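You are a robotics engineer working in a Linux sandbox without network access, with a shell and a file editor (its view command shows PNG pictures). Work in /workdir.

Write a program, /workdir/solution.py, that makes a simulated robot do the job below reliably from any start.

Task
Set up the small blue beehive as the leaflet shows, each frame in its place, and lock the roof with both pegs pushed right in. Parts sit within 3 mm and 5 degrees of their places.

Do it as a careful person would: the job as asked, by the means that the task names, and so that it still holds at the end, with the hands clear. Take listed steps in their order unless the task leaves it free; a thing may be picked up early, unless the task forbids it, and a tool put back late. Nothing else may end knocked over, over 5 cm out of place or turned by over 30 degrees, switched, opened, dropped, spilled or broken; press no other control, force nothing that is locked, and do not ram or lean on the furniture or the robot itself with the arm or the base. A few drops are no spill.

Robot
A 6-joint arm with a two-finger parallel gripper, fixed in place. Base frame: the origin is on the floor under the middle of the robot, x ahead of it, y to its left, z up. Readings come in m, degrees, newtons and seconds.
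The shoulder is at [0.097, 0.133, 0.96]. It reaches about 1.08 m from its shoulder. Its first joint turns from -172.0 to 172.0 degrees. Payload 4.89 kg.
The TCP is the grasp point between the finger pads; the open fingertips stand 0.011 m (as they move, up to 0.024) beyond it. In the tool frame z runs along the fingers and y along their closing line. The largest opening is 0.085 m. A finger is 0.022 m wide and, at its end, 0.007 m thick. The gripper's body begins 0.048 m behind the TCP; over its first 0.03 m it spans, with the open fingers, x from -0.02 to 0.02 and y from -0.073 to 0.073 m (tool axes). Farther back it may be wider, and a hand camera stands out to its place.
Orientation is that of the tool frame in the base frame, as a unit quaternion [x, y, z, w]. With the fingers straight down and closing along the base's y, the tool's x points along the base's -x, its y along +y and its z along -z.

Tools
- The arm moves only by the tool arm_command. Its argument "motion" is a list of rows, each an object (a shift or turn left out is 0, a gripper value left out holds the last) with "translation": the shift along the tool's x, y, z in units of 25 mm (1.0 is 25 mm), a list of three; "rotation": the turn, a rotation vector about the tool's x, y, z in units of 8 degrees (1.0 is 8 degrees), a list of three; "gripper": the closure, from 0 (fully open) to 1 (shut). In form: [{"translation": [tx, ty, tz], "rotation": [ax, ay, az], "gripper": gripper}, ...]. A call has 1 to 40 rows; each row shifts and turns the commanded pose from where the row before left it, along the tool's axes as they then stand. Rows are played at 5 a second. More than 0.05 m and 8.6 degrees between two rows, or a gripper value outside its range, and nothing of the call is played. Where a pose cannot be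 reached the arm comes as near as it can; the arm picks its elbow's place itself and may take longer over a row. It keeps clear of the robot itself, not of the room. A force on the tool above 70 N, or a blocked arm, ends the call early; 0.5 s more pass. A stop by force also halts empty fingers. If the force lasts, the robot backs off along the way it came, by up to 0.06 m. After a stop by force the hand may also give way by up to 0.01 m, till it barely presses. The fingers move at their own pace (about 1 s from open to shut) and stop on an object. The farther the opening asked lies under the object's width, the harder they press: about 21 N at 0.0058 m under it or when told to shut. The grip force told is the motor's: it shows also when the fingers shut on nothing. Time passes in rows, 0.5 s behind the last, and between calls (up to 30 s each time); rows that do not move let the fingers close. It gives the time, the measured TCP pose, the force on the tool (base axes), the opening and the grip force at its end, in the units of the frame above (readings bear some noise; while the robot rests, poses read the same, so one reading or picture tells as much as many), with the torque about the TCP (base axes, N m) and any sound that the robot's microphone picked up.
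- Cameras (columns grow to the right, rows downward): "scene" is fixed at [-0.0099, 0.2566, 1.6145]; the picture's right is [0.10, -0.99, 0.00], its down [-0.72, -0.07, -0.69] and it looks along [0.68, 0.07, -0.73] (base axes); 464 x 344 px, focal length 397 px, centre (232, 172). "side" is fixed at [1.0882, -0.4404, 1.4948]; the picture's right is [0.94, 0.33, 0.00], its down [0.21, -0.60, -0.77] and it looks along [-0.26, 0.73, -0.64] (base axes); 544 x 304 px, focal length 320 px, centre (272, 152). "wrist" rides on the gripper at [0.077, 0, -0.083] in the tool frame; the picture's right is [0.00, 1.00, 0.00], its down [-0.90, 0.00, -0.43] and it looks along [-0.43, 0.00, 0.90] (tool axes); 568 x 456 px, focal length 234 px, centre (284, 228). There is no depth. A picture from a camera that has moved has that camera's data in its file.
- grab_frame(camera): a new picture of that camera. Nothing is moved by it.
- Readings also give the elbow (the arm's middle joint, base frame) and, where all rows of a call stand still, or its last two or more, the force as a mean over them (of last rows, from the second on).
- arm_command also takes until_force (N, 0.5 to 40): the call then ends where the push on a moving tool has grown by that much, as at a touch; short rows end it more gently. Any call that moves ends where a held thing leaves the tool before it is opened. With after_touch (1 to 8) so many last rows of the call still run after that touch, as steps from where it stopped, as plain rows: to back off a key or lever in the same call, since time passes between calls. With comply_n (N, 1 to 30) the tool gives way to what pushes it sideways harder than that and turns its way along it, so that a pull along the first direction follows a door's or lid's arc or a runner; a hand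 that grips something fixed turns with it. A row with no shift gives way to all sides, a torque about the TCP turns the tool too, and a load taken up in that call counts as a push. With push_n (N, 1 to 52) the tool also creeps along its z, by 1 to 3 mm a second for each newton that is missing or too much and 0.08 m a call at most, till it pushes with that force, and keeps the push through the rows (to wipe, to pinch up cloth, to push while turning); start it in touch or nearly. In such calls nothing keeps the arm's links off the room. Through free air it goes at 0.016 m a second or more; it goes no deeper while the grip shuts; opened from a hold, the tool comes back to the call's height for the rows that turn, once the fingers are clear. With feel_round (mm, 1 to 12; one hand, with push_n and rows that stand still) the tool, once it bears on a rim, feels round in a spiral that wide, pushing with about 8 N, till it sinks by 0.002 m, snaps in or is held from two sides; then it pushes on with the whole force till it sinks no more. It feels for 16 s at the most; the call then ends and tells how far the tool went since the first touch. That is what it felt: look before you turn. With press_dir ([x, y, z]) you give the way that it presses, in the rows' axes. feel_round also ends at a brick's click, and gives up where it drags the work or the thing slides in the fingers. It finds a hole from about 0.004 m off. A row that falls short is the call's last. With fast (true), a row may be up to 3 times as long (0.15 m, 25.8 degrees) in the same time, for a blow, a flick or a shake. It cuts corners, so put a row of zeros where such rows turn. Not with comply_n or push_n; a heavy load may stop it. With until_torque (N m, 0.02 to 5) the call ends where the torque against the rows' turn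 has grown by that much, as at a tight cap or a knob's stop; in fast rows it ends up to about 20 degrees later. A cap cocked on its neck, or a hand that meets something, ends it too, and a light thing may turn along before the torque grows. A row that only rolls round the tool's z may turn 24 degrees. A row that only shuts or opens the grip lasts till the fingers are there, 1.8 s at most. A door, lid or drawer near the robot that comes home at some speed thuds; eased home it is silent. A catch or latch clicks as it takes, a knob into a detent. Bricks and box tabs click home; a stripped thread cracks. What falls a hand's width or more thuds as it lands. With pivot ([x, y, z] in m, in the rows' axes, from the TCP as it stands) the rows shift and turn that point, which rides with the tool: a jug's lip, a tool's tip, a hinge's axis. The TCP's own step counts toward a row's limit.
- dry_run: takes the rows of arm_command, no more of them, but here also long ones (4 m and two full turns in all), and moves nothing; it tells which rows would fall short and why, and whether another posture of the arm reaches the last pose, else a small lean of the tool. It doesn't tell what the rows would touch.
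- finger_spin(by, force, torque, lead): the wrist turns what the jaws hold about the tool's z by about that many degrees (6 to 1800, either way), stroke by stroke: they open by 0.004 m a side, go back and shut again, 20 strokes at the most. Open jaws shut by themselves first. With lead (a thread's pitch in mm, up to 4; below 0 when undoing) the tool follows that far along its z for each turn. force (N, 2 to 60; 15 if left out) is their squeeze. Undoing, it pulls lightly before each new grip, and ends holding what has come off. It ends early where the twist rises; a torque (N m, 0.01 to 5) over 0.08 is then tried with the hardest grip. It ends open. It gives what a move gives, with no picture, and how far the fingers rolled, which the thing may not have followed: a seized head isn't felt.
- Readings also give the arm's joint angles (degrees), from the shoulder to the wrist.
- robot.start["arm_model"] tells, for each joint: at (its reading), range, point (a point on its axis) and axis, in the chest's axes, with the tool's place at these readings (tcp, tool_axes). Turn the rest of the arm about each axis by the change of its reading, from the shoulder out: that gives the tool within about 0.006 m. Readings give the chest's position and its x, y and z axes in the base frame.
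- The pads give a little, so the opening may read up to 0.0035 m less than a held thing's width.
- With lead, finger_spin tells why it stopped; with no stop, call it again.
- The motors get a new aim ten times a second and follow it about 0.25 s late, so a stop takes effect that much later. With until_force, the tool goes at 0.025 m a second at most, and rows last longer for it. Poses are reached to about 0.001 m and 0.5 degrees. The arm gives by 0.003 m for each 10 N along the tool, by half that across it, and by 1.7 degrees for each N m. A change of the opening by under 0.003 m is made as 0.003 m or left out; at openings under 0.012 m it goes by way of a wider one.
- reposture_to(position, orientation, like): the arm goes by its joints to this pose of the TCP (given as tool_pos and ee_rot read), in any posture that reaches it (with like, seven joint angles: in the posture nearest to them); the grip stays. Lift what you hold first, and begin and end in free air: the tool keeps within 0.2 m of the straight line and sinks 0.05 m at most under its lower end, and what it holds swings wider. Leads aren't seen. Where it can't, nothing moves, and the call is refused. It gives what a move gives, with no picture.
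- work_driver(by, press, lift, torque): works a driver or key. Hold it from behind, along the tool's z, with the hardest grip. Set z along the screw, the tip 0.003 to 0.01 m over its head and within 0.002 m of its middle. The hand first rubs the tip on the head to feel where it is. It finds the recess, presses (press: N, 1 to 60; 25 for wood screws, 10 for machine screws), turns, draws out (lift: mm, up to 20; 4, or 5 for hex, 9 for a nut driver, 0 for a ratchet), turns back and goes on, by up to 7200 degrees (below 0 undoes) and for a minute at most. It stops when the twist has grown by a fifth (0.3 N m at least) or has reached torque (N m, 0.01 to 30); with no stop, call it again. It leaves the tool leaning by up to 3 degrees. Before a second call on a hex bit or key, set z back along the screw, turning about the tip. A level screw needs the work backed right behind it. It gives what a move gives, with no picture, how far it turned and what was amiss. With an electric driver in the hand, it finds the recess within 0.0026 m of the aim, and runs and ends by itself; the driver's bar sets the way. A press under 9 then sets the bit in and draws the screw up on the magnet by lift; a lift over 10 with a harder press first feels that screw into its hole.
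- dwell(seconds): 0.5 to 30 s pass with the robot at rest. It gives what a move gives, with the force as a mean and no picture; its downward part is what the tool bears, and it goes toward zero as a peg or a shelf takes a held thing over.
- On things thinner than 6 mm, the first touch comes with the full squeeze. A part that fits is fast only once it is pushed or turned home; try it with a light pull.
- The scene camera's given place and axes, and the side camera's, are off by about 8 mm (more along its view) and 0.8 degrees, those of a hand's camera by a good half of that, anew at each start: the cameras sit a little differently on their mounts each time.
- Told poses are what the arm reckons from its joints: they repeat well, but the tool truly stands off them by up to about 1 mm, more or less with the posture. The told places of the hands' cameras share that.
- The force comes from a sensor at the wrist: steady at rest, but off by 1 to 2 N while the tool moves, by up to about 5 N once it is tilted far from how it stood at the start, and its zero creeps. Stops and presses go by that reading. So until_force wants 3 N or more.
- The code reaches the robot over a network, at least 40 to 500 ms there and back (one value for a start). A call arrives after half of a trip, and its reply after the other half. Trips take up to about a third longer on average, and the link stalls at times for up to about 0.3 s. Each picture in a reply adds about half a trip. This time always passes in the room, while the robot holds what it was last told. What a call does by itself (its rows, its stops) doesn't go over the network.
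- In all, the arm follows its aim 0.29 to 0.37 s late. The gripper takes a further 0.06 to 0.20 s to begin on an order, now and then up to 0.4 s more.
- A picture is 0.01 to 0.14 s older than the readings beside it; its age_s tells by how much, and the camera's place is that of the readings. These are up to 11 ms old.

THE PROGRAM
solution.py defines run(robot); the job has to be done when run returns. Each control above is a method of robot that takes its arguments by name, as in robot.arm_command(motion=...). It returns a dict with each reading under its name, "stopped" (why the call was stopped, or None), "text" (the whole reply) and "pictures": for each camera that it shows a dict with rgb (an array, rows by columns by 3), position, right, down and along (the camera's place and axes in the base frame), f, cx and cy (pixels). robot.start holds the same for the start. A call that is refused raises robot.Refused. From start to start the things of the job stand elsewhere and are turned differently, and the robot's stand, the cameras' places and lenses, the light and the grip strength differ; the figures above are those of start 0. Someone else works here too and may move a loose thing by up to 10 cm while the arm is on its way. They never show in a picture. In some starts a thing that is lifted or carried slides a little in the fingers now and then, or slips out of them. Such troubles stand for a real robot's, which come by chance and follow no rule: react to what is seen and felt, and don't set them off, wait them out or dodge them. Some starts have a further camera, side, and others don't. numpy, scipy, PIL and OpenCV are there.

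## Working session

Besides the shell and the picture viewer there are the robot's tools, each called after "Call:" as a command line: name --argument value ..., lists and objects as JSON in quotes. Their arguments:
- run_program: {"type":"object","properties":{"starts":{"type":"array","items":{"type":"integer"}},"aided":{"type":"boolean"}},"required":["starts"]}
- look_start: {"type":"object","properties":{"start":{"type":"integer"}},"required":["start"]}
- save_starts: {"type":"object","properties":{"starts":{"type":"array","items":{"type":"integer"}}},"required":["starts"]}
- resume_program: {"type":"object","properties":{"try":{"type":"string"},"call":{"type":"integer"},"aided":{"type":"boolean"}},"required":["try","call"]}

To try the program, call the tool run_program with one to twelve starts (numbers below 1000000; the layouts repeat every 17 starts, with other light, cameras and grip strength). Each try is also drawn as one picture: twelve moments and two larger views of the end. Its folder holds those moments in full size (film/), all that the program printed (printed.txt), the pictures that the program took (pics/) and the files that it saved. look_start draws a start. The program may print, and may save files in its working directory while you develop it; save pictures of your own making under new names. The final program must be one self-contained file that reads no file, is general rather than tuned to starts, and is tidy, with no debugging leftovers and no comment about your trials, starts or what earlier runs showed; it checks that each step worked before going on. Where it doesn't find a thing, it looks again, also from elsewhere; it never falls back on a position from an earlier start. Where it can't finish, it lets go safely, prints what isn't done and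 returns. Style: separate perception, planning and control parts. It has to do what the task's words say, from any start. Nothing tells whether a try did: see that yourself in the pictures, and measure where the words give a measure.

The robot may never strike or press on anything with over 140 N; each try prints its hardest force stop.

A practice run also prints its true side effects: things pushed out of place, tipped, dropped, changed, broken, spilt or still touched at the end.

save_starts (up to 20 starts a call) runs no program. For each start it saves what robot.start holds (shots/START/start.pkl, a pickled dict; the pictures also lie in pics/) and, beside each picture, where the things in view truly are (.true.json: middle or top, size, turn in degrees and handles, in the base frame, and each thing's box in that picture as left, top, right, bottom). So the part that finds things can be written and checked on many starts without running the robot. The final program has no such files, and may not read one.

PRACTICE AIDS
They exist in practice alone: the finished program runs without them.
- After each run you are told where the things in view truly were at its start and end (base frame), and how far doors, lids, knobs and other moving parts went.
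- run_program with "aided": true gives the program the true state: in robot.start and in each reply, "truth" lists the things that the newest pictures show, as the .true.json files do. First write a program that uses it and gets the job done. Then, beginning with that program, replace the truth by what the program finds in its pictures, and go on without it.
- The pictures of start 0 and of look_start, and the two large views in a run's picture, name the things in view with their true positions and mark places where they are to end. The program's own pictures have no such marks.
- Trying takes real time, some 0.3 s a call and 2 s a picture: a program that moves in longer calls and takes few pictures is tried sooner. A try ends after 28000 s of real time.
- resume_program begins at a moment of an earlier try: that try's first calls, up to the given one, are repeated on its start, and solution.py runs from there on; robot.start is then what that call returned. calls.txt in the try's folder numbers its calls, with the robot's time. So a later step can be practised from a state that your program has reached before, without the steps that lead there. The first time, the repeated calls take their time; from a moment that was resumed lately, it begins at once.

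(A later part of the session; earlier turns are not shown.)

```bash
cd /workdir && ls && wc -l src/*.py && grep -n "wedged\|WEDGES" src/*.py
```

```text
base_explore.py
build.py
c1.py
c2.py
cal10.pkl
cap1.py
capture_base.py
d0.py
d1.py
d2.py
d3.py
dbg.py
dev.py
drop0.py
drops
exp1.py
exp2.py
f.sh
fake.py
g1.py
g2.py
g3.py
h1.pkl
h1.py
k0.py
k1.py
k2.py
k3.py
k4.py
k5.py
k6.py
k7.py
lay.py
lg.sh
m0.py
m1.py
m10.py
m2.py
m3.py
m4.py
m5.py
m6.py
m7.py
m8.py
m9.py
old_b.py
pics
runs
s1.py
shots
sm.py
solution.py
src
src_014
src_015
start0
t.py
t1.py
t2.py
t3.py
t4.py
t5.py
t6.py
tools.py
v
   292 src/a_geometry.py
   169 src/b_shapes.py
   312 src/c_vision.py
   211 src/d1_find.py
   166 src/d2_fallen.py
    63 src/d3_hive.py
   201 src/d4_scene.py
    86 src/e_kinematics.py
   176 src/f_clearance.py
   281 src/g_grips.py
   160 src/h_control.py
   497 src/i_job.py
  2614 total
src/d4_scene.py:16:WEDGES = [(0.85, 0, freedom((1, 1.5, 3), (5, 2, 5)), offset_grid(zs=span(3, 1.5), turns=span(14, 1), axis=axis))
src/d4_scene.py:185:    def track_held(self, thing, view, gripped, wedged):
src/d4_scene.py:193:        for enough, least, free, grid in WEDGES * wedged + SLIDES + TWISTS * (thing.kind == "crown board"):
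src/g_grips.py:77:        """This grip with the hand tipped sideways. The part may stay wedged so, or come square between the pads."""
src/i_job.py:186:        self.gripped, self.wedged, self.origin, self.trail = None, False, None, []
src/i_job.py:252:        self.wedged = self.arm.opening > square.width + 0.4 * MM
src/i_job.py:254:        part.base, part.local = self.arm, inverse((taking.grip if self.wedged else square).tool @ twist(off))
src/i_job.py:271:            self.gripped = self.scene.track_held(self.mover.held, view, self.gripped, self.wedged)
```

```bash
cd /workdir && cat src/i_job.py
```

```text
# ======================================================================================
# The job: looking for things
# ======================================================================================

HIVE_SIGHTS = [((0, 0, 116), 0.2, 0, -15), ((0, 0, 116), 0.2, -60, 5), ((0, 0, 116), 0.2, -130, -10),
               ((0, -40, 90), 0.25, 0, 25), ((0, 0, 116), 0.2, 60, 5), ((0, 0, 116), 0.2, 130, -10)]
SURVEY = [(-350, 70, 60), (-200, 70, 60), (-330, -120, 0), (-120, -120, 0), (80, -120, 0), (260, -120, 0),
          (420, -100, 0), (350, 70, 60), (200, 90, 60)]
SEARCH = [(x, y, 50) for x in span(440, 220) for y in (-140, 90)]
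ROUND_SIGHTS = [((0, 0), 0), ((-60, 40), 70), ((60, 40), -70), ((0, -80), 0), ((0, 70), 150)]
HIGHEST = 205 * MM


class Scout:
    """Takes the hand camera round to find things, and keeps the scene up to date."""

    def __init__(self, mover, start):
        self.mover, self.start = mover, start
        self.arm, self.planner, self.scene = mover.arm, mover.planner, mover.scene

    def room_views(self):
        """Pictures of the room: those of the start first, then new ones from high up all round the robot."""
        top = tool_pose(self.start)
        for name, picture in self.start["pictures"].items():
            yield View(picture, top, self.start["gripper_width"]) if name == "wrist" else View(picture)
        below = [([box((-2000, 2000), (-2000, 2000), (-500, -30))], pose(top[:3, 3]))]
        for bearing in (0, 40, -40, 80, -80):
            point = self.planner.arm.foot * (1, 1, 0) + apply(turn(Z, bearing), (0.5, 0, top[2, 3] + 0.1))
            legs = self.planner.route(self.arm.at, hand_pose(point, bearing), self.mover.load(), [], below)
            if legs is not None:
                self.mover.follow(legs)
                yield self.arm.look()

    def find_hive(self):
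        """Finds the hive, and with it the hand camera's true place. Gives the views taken of it."""
        for room in self.room_views():
            for rough in spot_hive(room, self.start["tool_pos"][2]):
                away = rough[:3, 1] @ (rough[:3, 3] - self.planner.arm.foot) > 0
                self.scene.begin(rough @ turn(Z, 0 if away else 180))
                view = self.mover.visit(apply(rough, (0, 0, 116 * MM)), 0.36, lean=-10, height=HIGHEST)
                found = view and sight_hive(view, self.scene.bench)
                if not found or not found.good(0.6):
                    continue
                self.scene.begin(found.at)
                views = [view, *filter(None, (self.mover.visit(apply(found.at, MM * np.array(point)), *sight)
                                              for point, *sight in HIVE_SIGHTS))]
                found, mount = calibrate(views, found.at)
                if found.good(0.6):
                    self.scene.begin(found.at)
                    self.arm.mount = mount
                    return views
        raise DeadEnd("the hive was not found")

    def survey(self):
        """Finds the hive, looks over the whole board and takes stock of the parts."""
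        views = self.find_hive()
        views += filter(None, (self.mover.visit(apply(self.scene.bench, MM * np.array(spot)), 0.29) for spot in SURVEY))
        self.scene.add_board(views)
        self.scene.add_parts(views)
        for kind in self.scene.missing():
            self.search(kind, self.scene.hive.middle)
        self.scene.add_stands(views)

    def inspect(self, point):
        """Close views of a point from three sides."""
        return list(filter(None, (self.mover.visit(point, 0.21, heading, lean, 50 * MM)
                                  for heading, lean in ((0, 20), (70, 5), (-70, 5)))))

    def view_side(self, at, marks, least):
        """A view of marks on the side of a part that faces along its -y, if there is one so square on."""
        marks, bodies, ahead = apply(at, marks), self.scene.occluders(), at[:3, 1]

        def shows(eye):
            return np.mean((unit(marks - eye) @ ahead) * ~hidden(eye, marks, bodies)) > least

        heading = np.degrees(np.arctan2(ahead[1], ahead[0])) - yaw_of(self.scene.bench) - 90
        return self.mover.visit(marks.mean(0), 0.27, heading, 20, shows=shows)

    def confirm(self, part, views=()):
        """Looks closely at a loose part and fits it anew. If it is not there, it is forgotten."""
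        views = [*views, *self.inspect(part.middle)]
        if part.kind == "gate":
            face = part.shape.points[part.shape.points[:, 1] < -3 * MM]
            sides = (self.view_side(part.at @ turn(Z, angle), face, least)
                     for least, angle in itertools.product((0.6, 0.4), (0, 180)))
            views += itertools.islice(filter(None, sides), 1)
        if not self.scene.refit(part, views):
            self.scene.things.remove(part)

    def look_round(self, point, turned):
        """Looks at a point from all round, and takes note of the parts that have left it or come there."""
        point = apply(self.scene.bench, (*apply(inverse(self.scene.bench), point)[:2], 50 * MM))
        views = list(filter(None, (self.mover.visit(point + self.scene.bench[:3, :2] @ offset * MM, 0.32,
                                                    heading + turned, height=HIGHEST)
                                   for offset, heading in ROUND_SIGHTS)))
        for part in self.scene.loose():
            if any(self.scene.gone(part, view) for view in views[:1]) and self.scene.track(part, views) is False:
                self.scene.things.remove(part)
        for kind in self.scene.missing() if len(views) > 2 else ():
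            part = self.scene.stray(kind, views, point)
            if part is not None:
                self.scene.things.append(part)
                self.confirm(part, views)

    def search(self, kind, near, turns=(0,)):
        """Looks for the missing parts of a kind round a point, then all over the table, the nearest spots first."""
        spots = sorted(apply(self.scene.bench, MM * np.array(SEARCH)), key=lambda spot: np.linalg.norm(spot - near))
        for turned, spot in itertools.product(turns, [near, *spots]):
            if kind in self.scene.missing():
                self.look_round(spot, turned)

    def lose(self, part):
        """Forgets where a part is, and looks for it again."""
        if part in self.scene.things:
            self.scene.things.remove(part)
        self.search(part.kind, part.middle)

    def examine(self, part):
        """Makes sure of where a loose part is, and looks for it if it is not there."""
        self.confirm(part)
        self.search(part.kind, part.middle)

    def view_front(self, at, least):
        """A view of the side of the roof that is its front if it has this pose."""
        return self.view_side(at, ROOF_FRONT.points[::3], least)

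    def orient_roof(self, roof):
        """Finds out which long side of the roof is its front, from the holes and the number on it."""
        for least, angle in itertools.product((0.55, 0.4, 0.25), (0, 180)):
            view = self.view_front(roof.at @ turn(Z, angle), least)
            if view is None:
                continue
            if not self.scene.track(roof, [view]):
                self.examine(roof)
                raise Mishap("the roof is not where it was")
            found = check(ROOF_FRONT, [view], roof.at @ turn(Z, angle), self.scene.occluders(roof))
            if found.count >= 30 and not 0.3 < found.support < 0.5:
                roof.at = roof.at @ turn(Z, angle if found.support > 0.4 else angle + 180)
                return

    def track_site(self, step, views):
        """Fits the thing that takes a step's part, and the thing that this sits on."""
        site = self.scene.parts(step.site)[0]
        for thing in (site.base, site) if step.site != "board" else ():
            if thing is not None:
                self.scene.track(thing, views)

    def check_hive(self):
        """Takes close views of the hive and fits it anew, also if it has been pushed aside. Gives the views."""
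        hive = self.scene.hive
        views = self.inspect(apply(hive.at, HIVE.top))
        if self.scene.track(hive, views) is False:
            moved = settle(HIVE, views, hive.at, 100, 30, RESTING, self.scene.occluders(hive))
            if moved.good(0.65, 200):
                hive.at = moved.at
        return views

    def sits(self, part, step, views):
        """Whether the views show a part in its place; None if it is out of sight."""
        site = self.scene.parts(step.site)[0]
        guesses = [site.at @ pose(-MM * short * step.way) @ step.rest for short in (0, 5, 10, 16)]
        seen = self.scene.track_placed(part, views, guesses)
        return seen and bool(step.met_by(inverse(site.at) @ part.at))

    def displaced(self, step, views):
        """Whether the views show clearly that a step's part no longer sits in its place."""
        seated = fit(step.part.shape, views, step.part.at, SEATED, bodies=self.scene.occluders(step.part))
        return seated.count >= 60 and seated.support < 0.6 and self.sits(step.part, step, views) is False


# ======================================================================================
# The job: taking parts and putting them in
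# ======================================================================================

NUDGES = [(0, 0, 0), (0, 0, 0), (1, 0, 0), (-1, 0, 0), (0, 1, 0), (0, -1, 0), (0, 0, 1), (0, 0, -1),
          (2, 0, 0), (-2, 0, 0)]


class Fitter:
    """Takes parts and puts them in their places, checking each move by sight and by touch."""

    def __init__(self, mover, scout):
        self.mover, self.scout = mover, scout
        self.arm, self.planner, self.scene = mover.arm, mover.planner, mover.scene
        self.handling = Handling(self.planner, self.scene)
        self.gripped, self.wedged, self.origin, self.trail = None, False, None, []

    def review(self, part):
        """Looks at a part and what lies round it. Whatever has left its place is looked for again."""
        view = self.arm.look()
        lost = [part] if self.scene.track(part, [view]) is False else [
            thing for thing in self.scene.loose()
            if thing is not part and np.linalg.norm(thing.middle - part.middle) < 0.2 and self.scene.gone(thing, view)]
        if lost:
            self.mover.back_off()
            self.scout.lose(lost[0])
            raise Mishap(f"the {lost[0].kind} is not where it was")

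    def come_to(self, part, step):
        """Brings the open hand before a part. Gives the way to take it and the step that the grip is for."""
        for _ in range(3):
            plan = self.handling.plan(part, step)
            if plan is None:
                break
            taking, target = plan
            planned = part.at = part.at @ taking.symmetry
            before = self.planner.standoff(planned @ taking.grip.tool, Load(taking.opening), self.scene.bodies(part))
            if not self.mover.travel(before):
                self.handling.failed.append(planned @ taking.grip.tool)
                continue
            self.arm.open(taking.opening)
            self.review(part)
            if part.kind == "cork":
                part.at = min((part.at @ turn(Z, angle) for angle in span(30, 1)), key=lambda at: gap(at, planned)[1])
            distance, angle = gap(planned @ taking.grip.tool, part.at @ taking.grip.tool)
            if distance < 4 * MM and angle < 5:
                self.mover.follow([line(self.arm.at, part.at @ inverse(planned) @ self.arm.at)])
                return taking, target
        self.handling.failed.append(pose(part.middle))
        self.scout.examine(part)
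        raise Mishap(f"the hand cannot get at the {part.kind}")

    def close_in(self, part, taking):
        """Puts the fingers round a part and shuts them. Tells what went wrong, if anything."""
        for _ in range(2):
            aim = part.at @ taking.grip.tool
            if not self.mover.reach(aim, 5, 4 * MM):
                return f"the fingers met something at the {part.kind}"
            self.review(part)
            if gap(aim, part.at @ taking.grip.tool)[0] > 3 * MM:
                return f"the {part.kind} is not quite where it was"
            if gap(self.arm.at, part.at @ taking.grip.tool)[0] < 1.2 * MM:
                break
        self.arm.shut()
        if not -5 * MM < self.arm.opening - taking.grip.width < 2.5 * MM:
            self.arm.open(taking.opening)
            return f"the grip on the {part.kind} failed"
        return None

    def take(self, part, step):
        """Takes a part and lifts it a little. Gives the step that the grip is for."""
        taking, target = self.come_to(part, step)
        trouble = self.close_in(part, taking)
        if trouble:
            self.handling.failed.append(part.at @ taking.grip.tool)
            self.mover.back_off()
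            self.scout.examine(part)
            raise Mishap(trouble)
        off = untwist(inverse(part.at @ taking.grip.tool) @ self.arm.at) * (1, 0, 1, 0, 1, 0)
        self.origin, self.trail = part.at, []
        square = taking.grip.square
        self.wedged = self.arm.opening > square.width + 0.4 * MM
        self.mover.held, self.mover.width = part, max(square.width, self.arm.opening)
        part.base, part.local = self.arm, inverse((taking.grip if self.wedged else square).tool @ twist(off))
        self.gripped = part.local
        out = self.planner.way_out(self.arm.at, self.mover.load(), self.scene.bodies(part))
        self.mover.feel(shift(z=LIFT) @ self.arm.at if out is None else out, 14, 3 * MM)
        return target

    def tool_for(self, step, local):
        """Where the tool is when the held part has this pose in the step's site."""
        return self.scene.site(step) @ local @ inverse(self.mover.held.local)

    def line_up(self, step, stop):
        """Holds the part at a stop before its place, by what the camera sees of both."""
        for _ in range(3):
            aim = self.tool_for(step, stop)
            if gap(self.arm.aim, aim)[0] > 1 * MM and not self.mover.reach(aim, 8, 5 * MM):
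                raise Mishap(f"the {step.kind} met something on its way")
            view = self.arm.look()
            self.gripped = self.scene.track_held(self.mover.held, view, self.gripped, self.wedged)
            self.scout.track_site(step, [view])
            if gap(aim, self.tool_for(step, stop))[0] < 2 * MM:
                break

    def slide_in(self, step, ahead, aside, twisted):
        """One go at moving the part from the last stop into its place, nudged by so many millimetres off the true
        line. It goes on until it is felt to arrive, or as far as the fingers can. Tells whether it got there."""
        part, side = self.mover.held, self.arm.at[:3, 1]
        way = self.scene.site(step)[:3, :3] @ step.way
        early = self.handling.release_gap(self.tool_for(step, step.place), self.mover.width, way,
                                          self.scene.bodies(part))
        if early is None:
            early = self.handling.release_gap(self.tool_for(step, step.place), self.mover.width, way,
                                              self.scene.bodies(part), -0.7 * MM)
        if early is None:
            raise Mishap(f"the {step.kind} has shifted too far in the fingers")
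        middle = pose(part.middle)
        nudge = (pose(MM * (ahead * np.cross(side, way) + aside * side)) @ middle
                 @ turn(way, np.degrees(twisted * 1.5 * MM / max(part.shape.radius, 0.05))) @ inverse(middle))
        self.mover.feel(nudge @ self.tool_for(step, step.stops[-1]), 8, 3 * MM)
        self.mover.feel(nudge @ self.tool_for(step, step.before(early or -6 * MM)), 6 if step.site == "roof" else 4,
                        1.5 * MM)
        short = (self.tool_for(step, step.before(early)) - self.arm.at)[:3, 3] @ way
        if short > (6 * MM if step.site == "board" else 2.2 * MM):
            self.mover.follow([line(self.arm.at, self.tool_for(step, step.stops[-1]))])
            return False
        if early:
            self.arm.trim(self.tool_for(step, step.before(early)), side)
        return True

    def put_in(self, step):
        """Brings the held part into its place, as far as the fingers can go with it."""
        if not self.mover.travel(self.tool_for(step, step.stops[0])):
            raise Mishap(f"there is no way for the {step.kind}")
        for stop in step.stops:
            self.line_up(step, stop)
            self.trail.append(self.arm.at)
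        for number, nudge in enumerate(NUDGES):
            if number:
                self.line_up(step, step.stops[-1])
            if self.slide_in(step, *nudge):
                return
        raise Mishap(f"the {step.kind} does not go in")

    def let_go(self, step):
        """Lets go of the part where the step has brought it, and draws back. Gives the part if it sits in its place."""
        part, site = self.mover.release(), self.scene.parts(step.site)[0]
        part.at = site.at @ step.rest
        self.mover.back_off()
        views = [self.arm.look()]
        if step.site == "board":
            if not self.scene.track(part, views):
                self.scout.examine(part)
            return None
        part.attach(site)
        if part.kind == "roof":
            views += filter(None, [self.scout.view_front(part.at, 0.4)])
        self.scout.track_site(step, views)
        if not self.scout.sits(part, step, views):
            views += self.scout.inspect(apply(part.at, part.shape.top))
            self.scout.track_site(step, views)
            if not self.scout.sits(part, step, views):
                part.attach(None)
                self.scout.examine(part)
                raise Mishap(f"the {part.kind} does not sit right")
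        if part.kind == "roof" and check(ROOF_FRONT, views, part.at).support < 0.3:
            part.attach(None)
            part.at = part.at @ turn(Z, 180)
            raise Mishap("the roof is on back to front")
        return part

    def put_back(self):
        """Sets the held part down: on a free stretch of the board, or where it was taken from."""
        part, bodies = self.mover.held, self.scene.bodies(self.mover.held)
        while self.trail:
            self.mover.feel(self.trail.pop(), 15, 5 * MM)
        back = [set_down(part.kind, inverse(self.scene.parts("board")[0].at) @ self.origin)]
        spots = [(self.handling.placing(inverse(part.local), self.mover.width, spot, bodies), spot)
                 for spot in self.handling.spots(part)]
        spots = [spot for _, spot in sorted((pair for pair in spots if pair[0] is not None), key=lambda pair: pair[0])]
        for spot in back + spots if self.origin[2, 2] > 0.999 and part.kind != "gate" else spots + back:
            if self.mover.travel(self.tool_for(spot, spot.stops[0])):
                self.put_in(spot)
                self.let_go(spot)
                return

    def empty_hand(self):
        """After a mishap: puts back what is still held, and looks for what has slipped out."""
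        try:
            if self.mover.holds():
                self.handling.failed.append(self.origin @ inverse(self.gripped))
                self.put_back()
        except Mishap as mishap:
            print(f"while putting it back: {mishap}")
        if self.mover.holds():
            self.arm.feel(shift(z=-self.arm.at[2, 3] + self.scene.bench[2, 3]) @ self.arm.at, 4, 4 * MM)
        if self.mover.held is not None:
            part = self.mover.release()
            self.scene.things.remove(part)
            self.mover.back_off()
            self.scout.lose(part)

    def push_home(self, step):
        """Pushes a peg right in with the shut fingers. Tells whether it was felt to be in."""
        def tool(distance):
            return self.scene.parts("roof")[0].at @ step.before(distance) @ PEG_PUSH.tool

        self.arm.shut()
        if not self.mover.travel(tool(25 * MM)):
            raise Mishap("there is no way to the peg")
        self.scout.track_site(step, [self.arm.look()])
        self.mover.feel(tool(-3 * MM), 4, 1.5 * MM)
        short = (tool(0) - self.arm.at)[:3, 3] @ self.scene.parts("roof")[0].at[:3, 1]
        self.mover.follow([line(self.arm.at, tool(25 * MM))])
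        return short < 2.5 * MM


# ======================================================================================
# The job: the leaflet's steps in their order
# ======================================================================================

MOST_MISHAPS, MOST_GOES = 7, 14


class Job:
    def __init__(self, robot):
        planner, self.scene = Planner(robot.start), Scene()
        self.mover = Mover(Arm(robot, planner.bracket), planner, self.scene)
        self.scout = Scout(self.mover, robot.start)
        self.fitter = Fitter(self.mover, self.scout)
        self.steps, self.locked = leaflet(), False
        self.goes, self.mishaps = collections.Counter(), collections.Counter()

    def choose(self, step):
        """The loose part for a step. Of two alike, it is the one that has given less trouble, else the nearer one."""
        self.scout.search(step.kind, self.scene.hive.middle, (35, -35))
        if step.kind in self.scene.missing():
            raise DeadEnd(f"the {step.kind} was not found")
        return min((part for part in self.scene.loose() if part.kind == step.kind),
                   key=lambda part: self.fitter.handling.failures(pose(part.middle), 60 * MM, 181)
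                   + np.linalg.norm(part.middle - self.scene.hive.middle))

    def found_in_place(self, step):
        """A loose part that has come to sit in the step's place already, or None."""
        site = self.scene.parts(step.site)[0]
        for part in self.scene.loose():
            if part.kind == step.kind and step.met_by(inverse(site.at) @ part.at):
                part.attach(site)
                return part
        return None

    def recheck(self, steps, views):
        """Makes sure that the parts of these steps still sit in their places; else they are to be done again."""
        for step in steps:
            if self.scout.displaced(step, views):
                part, step.part = step.part, None
                part.attach(None)
                self.scout.examine(part)
                step.part = self.found_in_place(step)
        if any(step.part is None for step in steps):
            raise Mishap("an earlier part has left its place")

    def carry_out(self, step):
        """One go at a step. Before the crown board or the roof covers other parts, those are checked once more."""
        covered = {"crown board": self.steps[:6], "roof": self.steps[6:9]}.get(step.kind)
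        if covered:
            self.recheck(covered, self.scout.check_hive())
        elif self.mishaps[step.name] > 1 and step.site == "hive":
            self.scout.check_hive()
        part = self.choose(step)
        if part.kind == "roof":
            self.scout.orient_roof(part)
        step.part = self.found_in_place(step)
        if step.part is None:
            target = self.fitter.take(part, step)
            self.fitter.put_in(target)
            step.part = self.fitter.let_go(target)

    def lock(self):
        """Pushes both pegs right in, and looks at the finished hive once more."""
        for step in self.steps[-2:]:
            if not any(self.fitter.push_home(step) for _ in range(3)):
                raise Mishap(f"{step.name}: it does not go right in")
        roof = self.scene.parts("roof")[0]
        views = list(filter(None, [self.mover.visit(apply(roof.at, (0, -75 * MM, 0)), 0.25, 0, 25)]))
        self.scout.track_site(self.steps[-1], views)
        self.recheck(self.steps[-2:], views)
        self.locked = True

    def next_task(self):
        """The name of what is to be done next, and the call that has a go at it."""
        if not self.scene.parts("board"):
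            return "taking stock", self.scout.survey
        for step in self.steps:
            if step.part is None:
                return step.name, functools.partial(self.carry_out, step)
        return "pegs pushed right in", self.lock

    def work(self):
        while not self.locked:
            name, task = self.next_task()
            self.goes[name] += 1
            if self.goes[name] > MOST_GOES or self.mishaps[name] > MOST_MISHAPS:
                raise DeadEnd(f"too many tries at: {name}")
            try:
                self.fitter.empty_hand()
                task()
            except Mishap as mishap:
                print(f"{name}: {mishap}")
                self.mishaps[name] += 1

    def run(self):
        try:
            self.work()
            print("the hive is set up and locked")
        except DeadEnd as trouble:
            undone = [step.name for step in self.steps if step.part is None]
            print(f"gave up ({trouble}); not done: {', '.join([*undone, 'pegs pushed right in'])}")
        with contextlib.suppress(Mishap):
            self.fitter.empty_hand()
            if self.scene.hive is not None:
                self.mover.visit(self.scene.hive.middle, 0.4, lean=10)


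def run(robot):
    Job(robot).run()
```

```bash
cd /workdir && cat src/d4_scene.py src/h_control.py
```

```text
# ======================================================================================
# Perception: what stands where
# ======================================================================================

STEADY = freedom((1.2, 1.2, 0.35), (0.05, 0.05, 1.2))
SEATED = freedom(0.6, 0.6)
RESTING = freedom((30, 30, 0.8), (0.1, 0.1, 20))
TILTED = freedom((30, 30, 6), (5, 5, 20))
FIRM = freedom((0.25, 0.15, 0.25), (0.1, 0.25, 0.15))
SLIDES = [(0.92, 0, freedom((0.4, 0.2, 4), (0.3, 1, 0.4)), offset_grid(zs=span(9, 1.5) + 6)),
          (0.8, 0, freedom((0.4, 0.2, 4), (0.3, 4, 0.4)),
           offset_grid(zs=span(12, 1.5) + 3, turns=span(20, 2.5), axis=Y)),
          (0.7, 80, freedom((3, 0.4, 6), (1.5, 8, 2)),
           offset_grid(span(12, 1.5), zs=span(12, 1.5) + 3, turns=span(20, 2.5), axis=Y))]
TWISTS = [(0.8, 0, freedom((1, 0.4, 4), (1, 3, 10)), offset_grid(zs=span(6, 1.5) + 3, turns=span(30, 1)))]
WEDGES = [(0.85, 0, freedom((1, 1.5, 3), (5, 2, 5)), offset_grid(zs=span(3, 1.5), turns=span(14, 1), axis=axis))
          for axis in (X, Z)]
GROUNDS = MM * np.array([0, -12])
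LEDGES = MM * np.array([12, 22, 122])
TABLE = [box((-900, 900), (-500, 900), (-100, -12))]
LEAFLET = [box((-900, 900), (255, 900), (-12, 275))]
ROOF_FRONT = SHAPES["roof"].only("front")
ROOF_PLACE = shift(z=75 * MM)


class Thing:
    """A part of the kit, or a stand. While it sits in another thing or in the hand, it moves with that."""

    def __init__(self, kind, shape, at):
        self.kind, self.shape = kind, shape
        self.base, self.local = None, at

    @property
    def at(self):
        return self.local if self.base is None else self.base.at @ self.local

    @at.setter
    def at(self, at):
        self.local = at if self.base is None else inverse(self.base.at) @ at

    @property
    def middle(self):
        return apply(self.at, self.shape.middle)

    def attach(self, base):
        at, self.base = self.at, base
        self.at = at


def levelled(at):
    return flat_pose(*at[:3, 3], yaw_of(at))


class Scene:
    """What is known to stand on the table. `bench` is the frame of the hive as it was first found."""

    def __init__(self):
        self.hive, self.bench, self.things = None, None, []

    def begin(self, hive):
        self.hive = Thing("hive", HIVE, hive)
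        self.bench = hive
        self.things = [self.hive]

    def bodies(self, *without):
        return [(TABLE, self.bench), (LEAFLET, self.bench)] + [
            (thing.shape.solids, thing.at) for thing in self.things if thing not in without]

    def occluders(self, *without):
        return self.bodies(*without)[2:]

    def blanket(self, height):
        """A body that covers the whole table up to a height, for ways that must clear things not yet seen."""
        return [box((-900, 900), (-500, 900), (-100, height / MM))], self.bench

    def parts(self, kind):
        return [thing for thing in self.things if thing.kind == kind]

    def loose(self):
        return [thing for thing in self.things if thing.kind in SHAPES and thing.base is None]

    def missing(self):
        return [kind for kind, count in COUNTS.items() if len(self.parts(kind)) < count]

    def site(self, step):
        """The pose of the thing that takes a step's part. A peg goes through the roof and the hive: for it, the
        pose is shifted sideways so that the place lies between their two holes."""
        at = self.parts(step.site)[0].at
        if step.site != "roof":
            return at
        hole = step.place[:3, 3]
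        return at @ shift(x=(apply(inverse(at) @ self.hive.at @ ROOF_PLACE, hole) - hole)[0] / 2)

    def add_board(self, views):
        found = settle(BOARD, views, self.bench @ shift(y=-55 * MM), 40, 4, bodies=self.occluders())
        self.things.append(Thing("board", BOARD, found.at))

    def find(self, kind, faces, views, middle, size, levels):
        area = self.bench @ shift(*apply(inverse(self.bench), middle)[:2])
        return find(SHAPES[kind], faces, views, area, size, levels, self.bodies()[:1] + self.occluders(),
                    COUNTS[kind] - len(self.parts(kind)))

    def add_parts(self, views):
        """Takes stock of the parts as they are laid out."""
        for kind in self.missing():
            poses = self.find(kind, top_faces(kind), views, apply(self.bench, (0.02, -0.04, 0)), (1.2, 0.6), GROUNDS)
            self.things += [Thing(kind, SHAPES[kind], at) for at in poses]
        self.add_stands(views)

    def stray(self, kind, views, middle):
        """A missing part that these views of a point seem to show, however it may lie; or None."""
        small, shape = tumbled_faces(kind), SHAPES[kind]
        level = self.find(kind, top_faces(kind) + small, views, middle, (0.44, 0.44),
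                          [*GROUNDS, *LEDGES] if small else GROUNDS)
        guesses = [] if small else guess_poses(kind, views, middle, 0.25, self.bodies())
        best = likeliest(shape, views, level + guesses, self.occluders())
        if best.good(0.6, 100):
            level = [at for at in level if apart(shape, at, best.at) < 4 * MM] or [best.at]
        if level and (not kind.endswith("frame") or frame_kind(views, level[0], self.occluders()) == kind):
            return Thing(kind, shape, level[0])
        return None

    def add_stands(self, views):
        """Adds the stands that the feeder and the gate come in."""
        for frame in self.parts("feeder")[:0 if self.parts("rack") else 1]:
            self.add_stand("rack", RACK, views, [frame.at @ shift(x * MM, 0, -97 * MM) for x in span(92, 46)])
        for gate in self.parts("gate")[:0 if self.parts("holder") else 1]:
            self.add_stand("holder", HOLDER, views, [gate.at, gate.at @ turn(Z, 180)])

    def add_stand(self, kind, shape, views, guesses):
        near = nearest_views(views, guesses[0][:3, 3] + 0.05 * Z, 4) or views
        found = max((settle(shape, near, at, 4, 2, bodies=self.occluders(), tries=1) for at in guesses),
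                    key=lambda found: found.support)
        self.things.append(Thing(kind, shape, found.at))

    def gone(self, thing, view):
        """Whether the view shows clearly that a thing is no longer where it was."""
        found = fit(thing.shape, [view], thing.at, STEADY, (4, 3, 2), self.occluders(thing))
        return (found.count >= max(50, len(thing.shape.points) / 6) and found.support < 0.3
                and unit(view.eye - thing.middle)[2] > 0.6)

    def track(self, thing, views):
        """Fits a resting thing near where it was last seen. Tells whether it is there; None if it is out of sight."""
        bodies = self.occluders(thing)
        at = levelled(thing.at) if thing is self.hive else thing.at
        found = fit(thing.shape, views, at, STEADY, bodies=bodies)
        if found.count < (120 if thing is self.hive else 25):
            return None
        if found.support < 0.72:
            moved = settle(thing.shape, views, at, 8, 8, RESTING, bodies)
            found = moved if moved.good(found.support + 0.1, 40) else found
        if found.support < 0.65 and thing is not self.hive and thing.shape.radius > 40 * MM:
            tilted = fit(thing.shape, views, found.at, TILTED, (6, 5, 4, 3, 2, 1.5, 1.5), bodies)
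            found = tilted if tilted.good(found.support + 0.15, 40) else found
        if found.good(0.5):
            thing.at = found.at
        return found.good(0.5)

    def refit(self, thing, views):
        """Fits a loose part anew, however it may lie. Tells whether it is there."""
        bodies = self.occluders(thing)
        steady = fit(thing.shape, views, thing.at, STEADY, bodies=bodies)
        free = likeliest(thing.shape, views, [thing.at], bodies)
        turned = free.count and gap(free.at, thing.at)[1] > 45 and free.evidence > steady.evidence
        found = free if turned or free.good(steady.support + 0.08, 50) else steady
        there = found.good(0.55 if found.at[2, 2] > 0.999 else 0.67, 40)
        if there:
            thing.at = found.at
        return there

    def track_placed(self, thing, views, guesses):
        """Fits a part that may not have gone all the way in. Tells whether it is there; None if it is out of sight."""
        bodies = self.occluders(thing)
        found = fit(thing.shape, views, guesses[0], SEATED, bodies=bodies)
        if found.count < 20:
            return None
        if found.support < 0.9:
            other = max((fit(thing.shape, views, guess, TILTED, (8, 6, 5, 4, 3, 2, 1.5, 1.5), bodies)
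                         for guess in guesses), key=lambda other: other.support)
            found = other if other.support > found.support + 0.12 else found
        if found.good(0.55):
            thing.at = found.at
        return found.good(0.55)

    def track_held(self, thing, view, gripped, wedged):
        """Fits the part in the hand, given its pose there so far. Gives that pose, or a new one if it has slid."""
        side = view.tool[:3, 1]
        ahead = unit(np.cross(side, -Z))
        pads = pose(apply(view.tool, (0, 0, fingertip(view.opening) - 6 * MM)),
                    np.column_stack([ahead, side, np.cross(ahead, side)]))
        at, bodies = view.tool @ gripped, self.occluders(thing)
        firm = found = fit(thing.shape, [view], at, FIRM, bodies=bodies, frame=pads)
        for enough, least, free, grid in WEDGES * wedged + SLIDES + TWISTS * (thing.kind == "crown board"):
            if found.support < enough and firm.count >= least:
                slid = best_fit(thing.shape, [view], at, pads, grid, 2, free, bodies)
                better = slid.good(found.support + 0.1) and apart(thing.shape, found.at, slid.at) > 1.3 * MM
                found = slid if better else found
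        if not found.good(0.5):
            return gripped
        thing.at = found.at
        return gripped if found is firm else thing.local
# ======================================================================================
# Control
# ======================================================================================

ROW_SHIFT, ROW_TURN, MOST_ROWS = 0.025, 8.0, 40
AIM_SLACK = freedom(0.7, 0.35)
STILL = {"translation": [0.0, 0.0, 0.0]}
TALLEST = 125 * MM


class Mishap(Exception):
    """Something went otherwise than planned, and may be tried again."""


class DeadEnd(Exception):
    """The job cannot be finished."""


class Arm:
    """The arm and its gripper. Rows count from the pose last asked for, the aim, which the tool stands a little off."""

    def __init__(self, robot, bracket):
        self.robot = robot
        self.bracket = bracket
        self.mount = np.eye(4)
        self.aim = tool_pose(robot.start)
        self.note(robot.start)

    def note(self, reply):
        self.at = tool_pose(reply)
        self.opening = reply["gripper_width"]
        self.force = np.array(reply["force"], float)
        self.moment = np.array(reply["moment"], float)
        self.stopped = reply.get("stopped")

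    def command(self, rows, **options):
        try:
            self.note(self.robot.arm_command(motion=rows, **options))
        except self.robot.Refused as refusal:
            self.aim = self.at
            raise Mishap(f"a move was refused: {refusal}") from None

    def play(self, poses, **options):
        """Runs through the poses, a row for each, and comes to rest. Tells whether nothing stopped it."""
        path = [self.aim, *poses]
        steps = [untwist(inverse(a) @ b) for a, b in zip(path, poses)]
        rows = [{"translation": (step[:3] / ROW_SHIFT).tolist(), "rotation": (np.degrees(step[3:]) / ROW_TURN).tolist()}
                for step in steps] + [STILL] * 2
        for first in range(0, len(rows), MOST_ROWS):
            self.command(rows[first:first + MOST_ROWS], **options)
            if self.stopped:
                break
        self.aim = poses[-1]
        if self.stopped:
            self.aim = min((blend(a, b, share) for a, b in zip(path, poses) for share in np.linspace(0, 1, 6)),
                           key=lambda tool: gap(tool, self.at)[0])
        self.aim = self.at @ twist(np.clip(untwist(inverse(self.at) @ self.aim), -AIM_SLACK, AIM_SLACK))
        return not self.stopped

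    def follow(self, legs, laden=False):
        """Follows a route, easing in and out of each leg. Tells whether it got to the end."""
        step, turn_step = (0.02, 4.0) if laden else (0.03, 5.2)
        poses = []
        for leg in legs:
            shares = np.linspace(0, 1, int(max(leg.length / step, leg.angle / turn_step)) + 3)[1:]
            poses += [leg.along(share * share * (3 - 2 * share)) for share in shares]
        if not self.play(poses):
            return False
        distance, angle = gap(self.at, poses[-1])
        return distance < 4 * MM and angle < 2

    def feel(self, end, force, step=2 * MM):
        """Goes straight to a pose in short rows, unless the push on the tool grows by the force on the way."""
        return self.play(line(self.aim, end).poses(step, 1.0)[1:], until_force=force)

    def trim(self, end, axis):
        """Poses are reached to a millimetre only: asks for neighbouring ones until the tool is true along an axis."""
        for _ in range(3):
            miss = (end - self.at)[:3, 3]
            if abs(miss @ axis) > 0.38 * MM:
                most = np.argmax(miss * axis * np.sign(miss @ axis))
                self.play([pose(MM * np.sign(miss[most]) * np.eye(3)[most]) @ self.aim])

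    def open(self, width):
        closure = float(np.clip(1 - width / WIDEST, 0, 1))
        self.command([{"gripper": closure}])

    def shut(self):
        self.open(0.0)

    def look(self):
        view = View(self.robot.grab_frame(camera="wrist")["pictures"]["wrist"])
        self.at = view.told @ inverse(self.bracket)
        view.camera, view.tool, view.opening = view.told @ self.mount, self.at, self.opening
        return view


class Mover:
    """Moves the hand, and the part that it holds, by free ways among the things that are known."""

    def __init__(self, arm, planner, scene):
        self.arm, self.planner, self.scene = arm, planner, scene
        self.held, self.width = None, 0.0

    def load(self):
        return Load(self.arm.opening) if self.held is None else Load(self.width, self.held.shape, self.held.local)

    def holds(self):
        return self.held is not None and self.arm.opening > self.width - 5 * MM

    def check_hold(self):
        if self.held is not None and not self.holds():
            raise Mishap(f"the {self.held.kind} slipped out")

    def follow(self, legs):
        arrived = self.arm.follow(legs, self.held is not None)
        self.check_hold()
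        if not arrived:
            raise Mishap("the arm did not get through")

    def feel(self, tool, force, step):
        """Goes straight towards a pose until something is touched. Tells how far the tool is still from it."""
        self.arm.feel(tool, force, step)
        self.check_hold()
        return gap(self.arm.at, tool)[0]

    def reach(self, tool, force, step):
        """Goes straight to a pose, ready for a touch. Tells whether it got there. A single stop may be noise."""
        return any(self.feel(tool, force, step) < 2.5 * MM or not self.arm.stopped for _ in range(2))

    def travel(self, tool, unseen=()):
        """Goes to a pose by a free way, if possible high over the table. Tells whether there was a way."""
        bodies = [*self.scene.bodies(self.held), *unseen]
        for beneath in ([self.scene.blanket(TALLEST)], [])[self.held is not None:]:
            legs = self.planner.route(self.arm.at, tool, self.load(), bodies, beneath)
            if legs is not None:
                self.follow(legs)
                return True
        return False

    def visit(self, point, distance, heading=0, lean=-15, height=TALLEST, shows=None):
        """A view of a point, taken from above everything of this height; None if there is no place for it."""
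        unseen = [self.scene.blanket(height)]
        for tool in self.planner.viewpoints(point, distance, yaw_of(self.scene.bench) + 90 + heading, lean):
            if (self.planner.free(tool, self.load(), self.scene.bodies(self.held) + unseen) > 15 * MM
                    and (shows is None or shows((tool @ self.planner.bracket)[:3, 3])) and self.travel(tool, unseen)):
                return self.arm.look()
        return None

    def back_off(self):
        """Draws the empty hand back from what it is at."""
        start = self.planner.standoff(self.arm.at, self.load(), self.scene.bodies())
        self.follow([line(self.arm.at, self.arm.at @ shift(z=-STANDOFF / 2) if start is None else start)])

    def release(self):
        """Opens the fingers a little. Gives the part that they held."""
        part, self.held = self.held, None
        part.attach(None)
        self.arm.open(self.width + 4 * MM)
        return part
```

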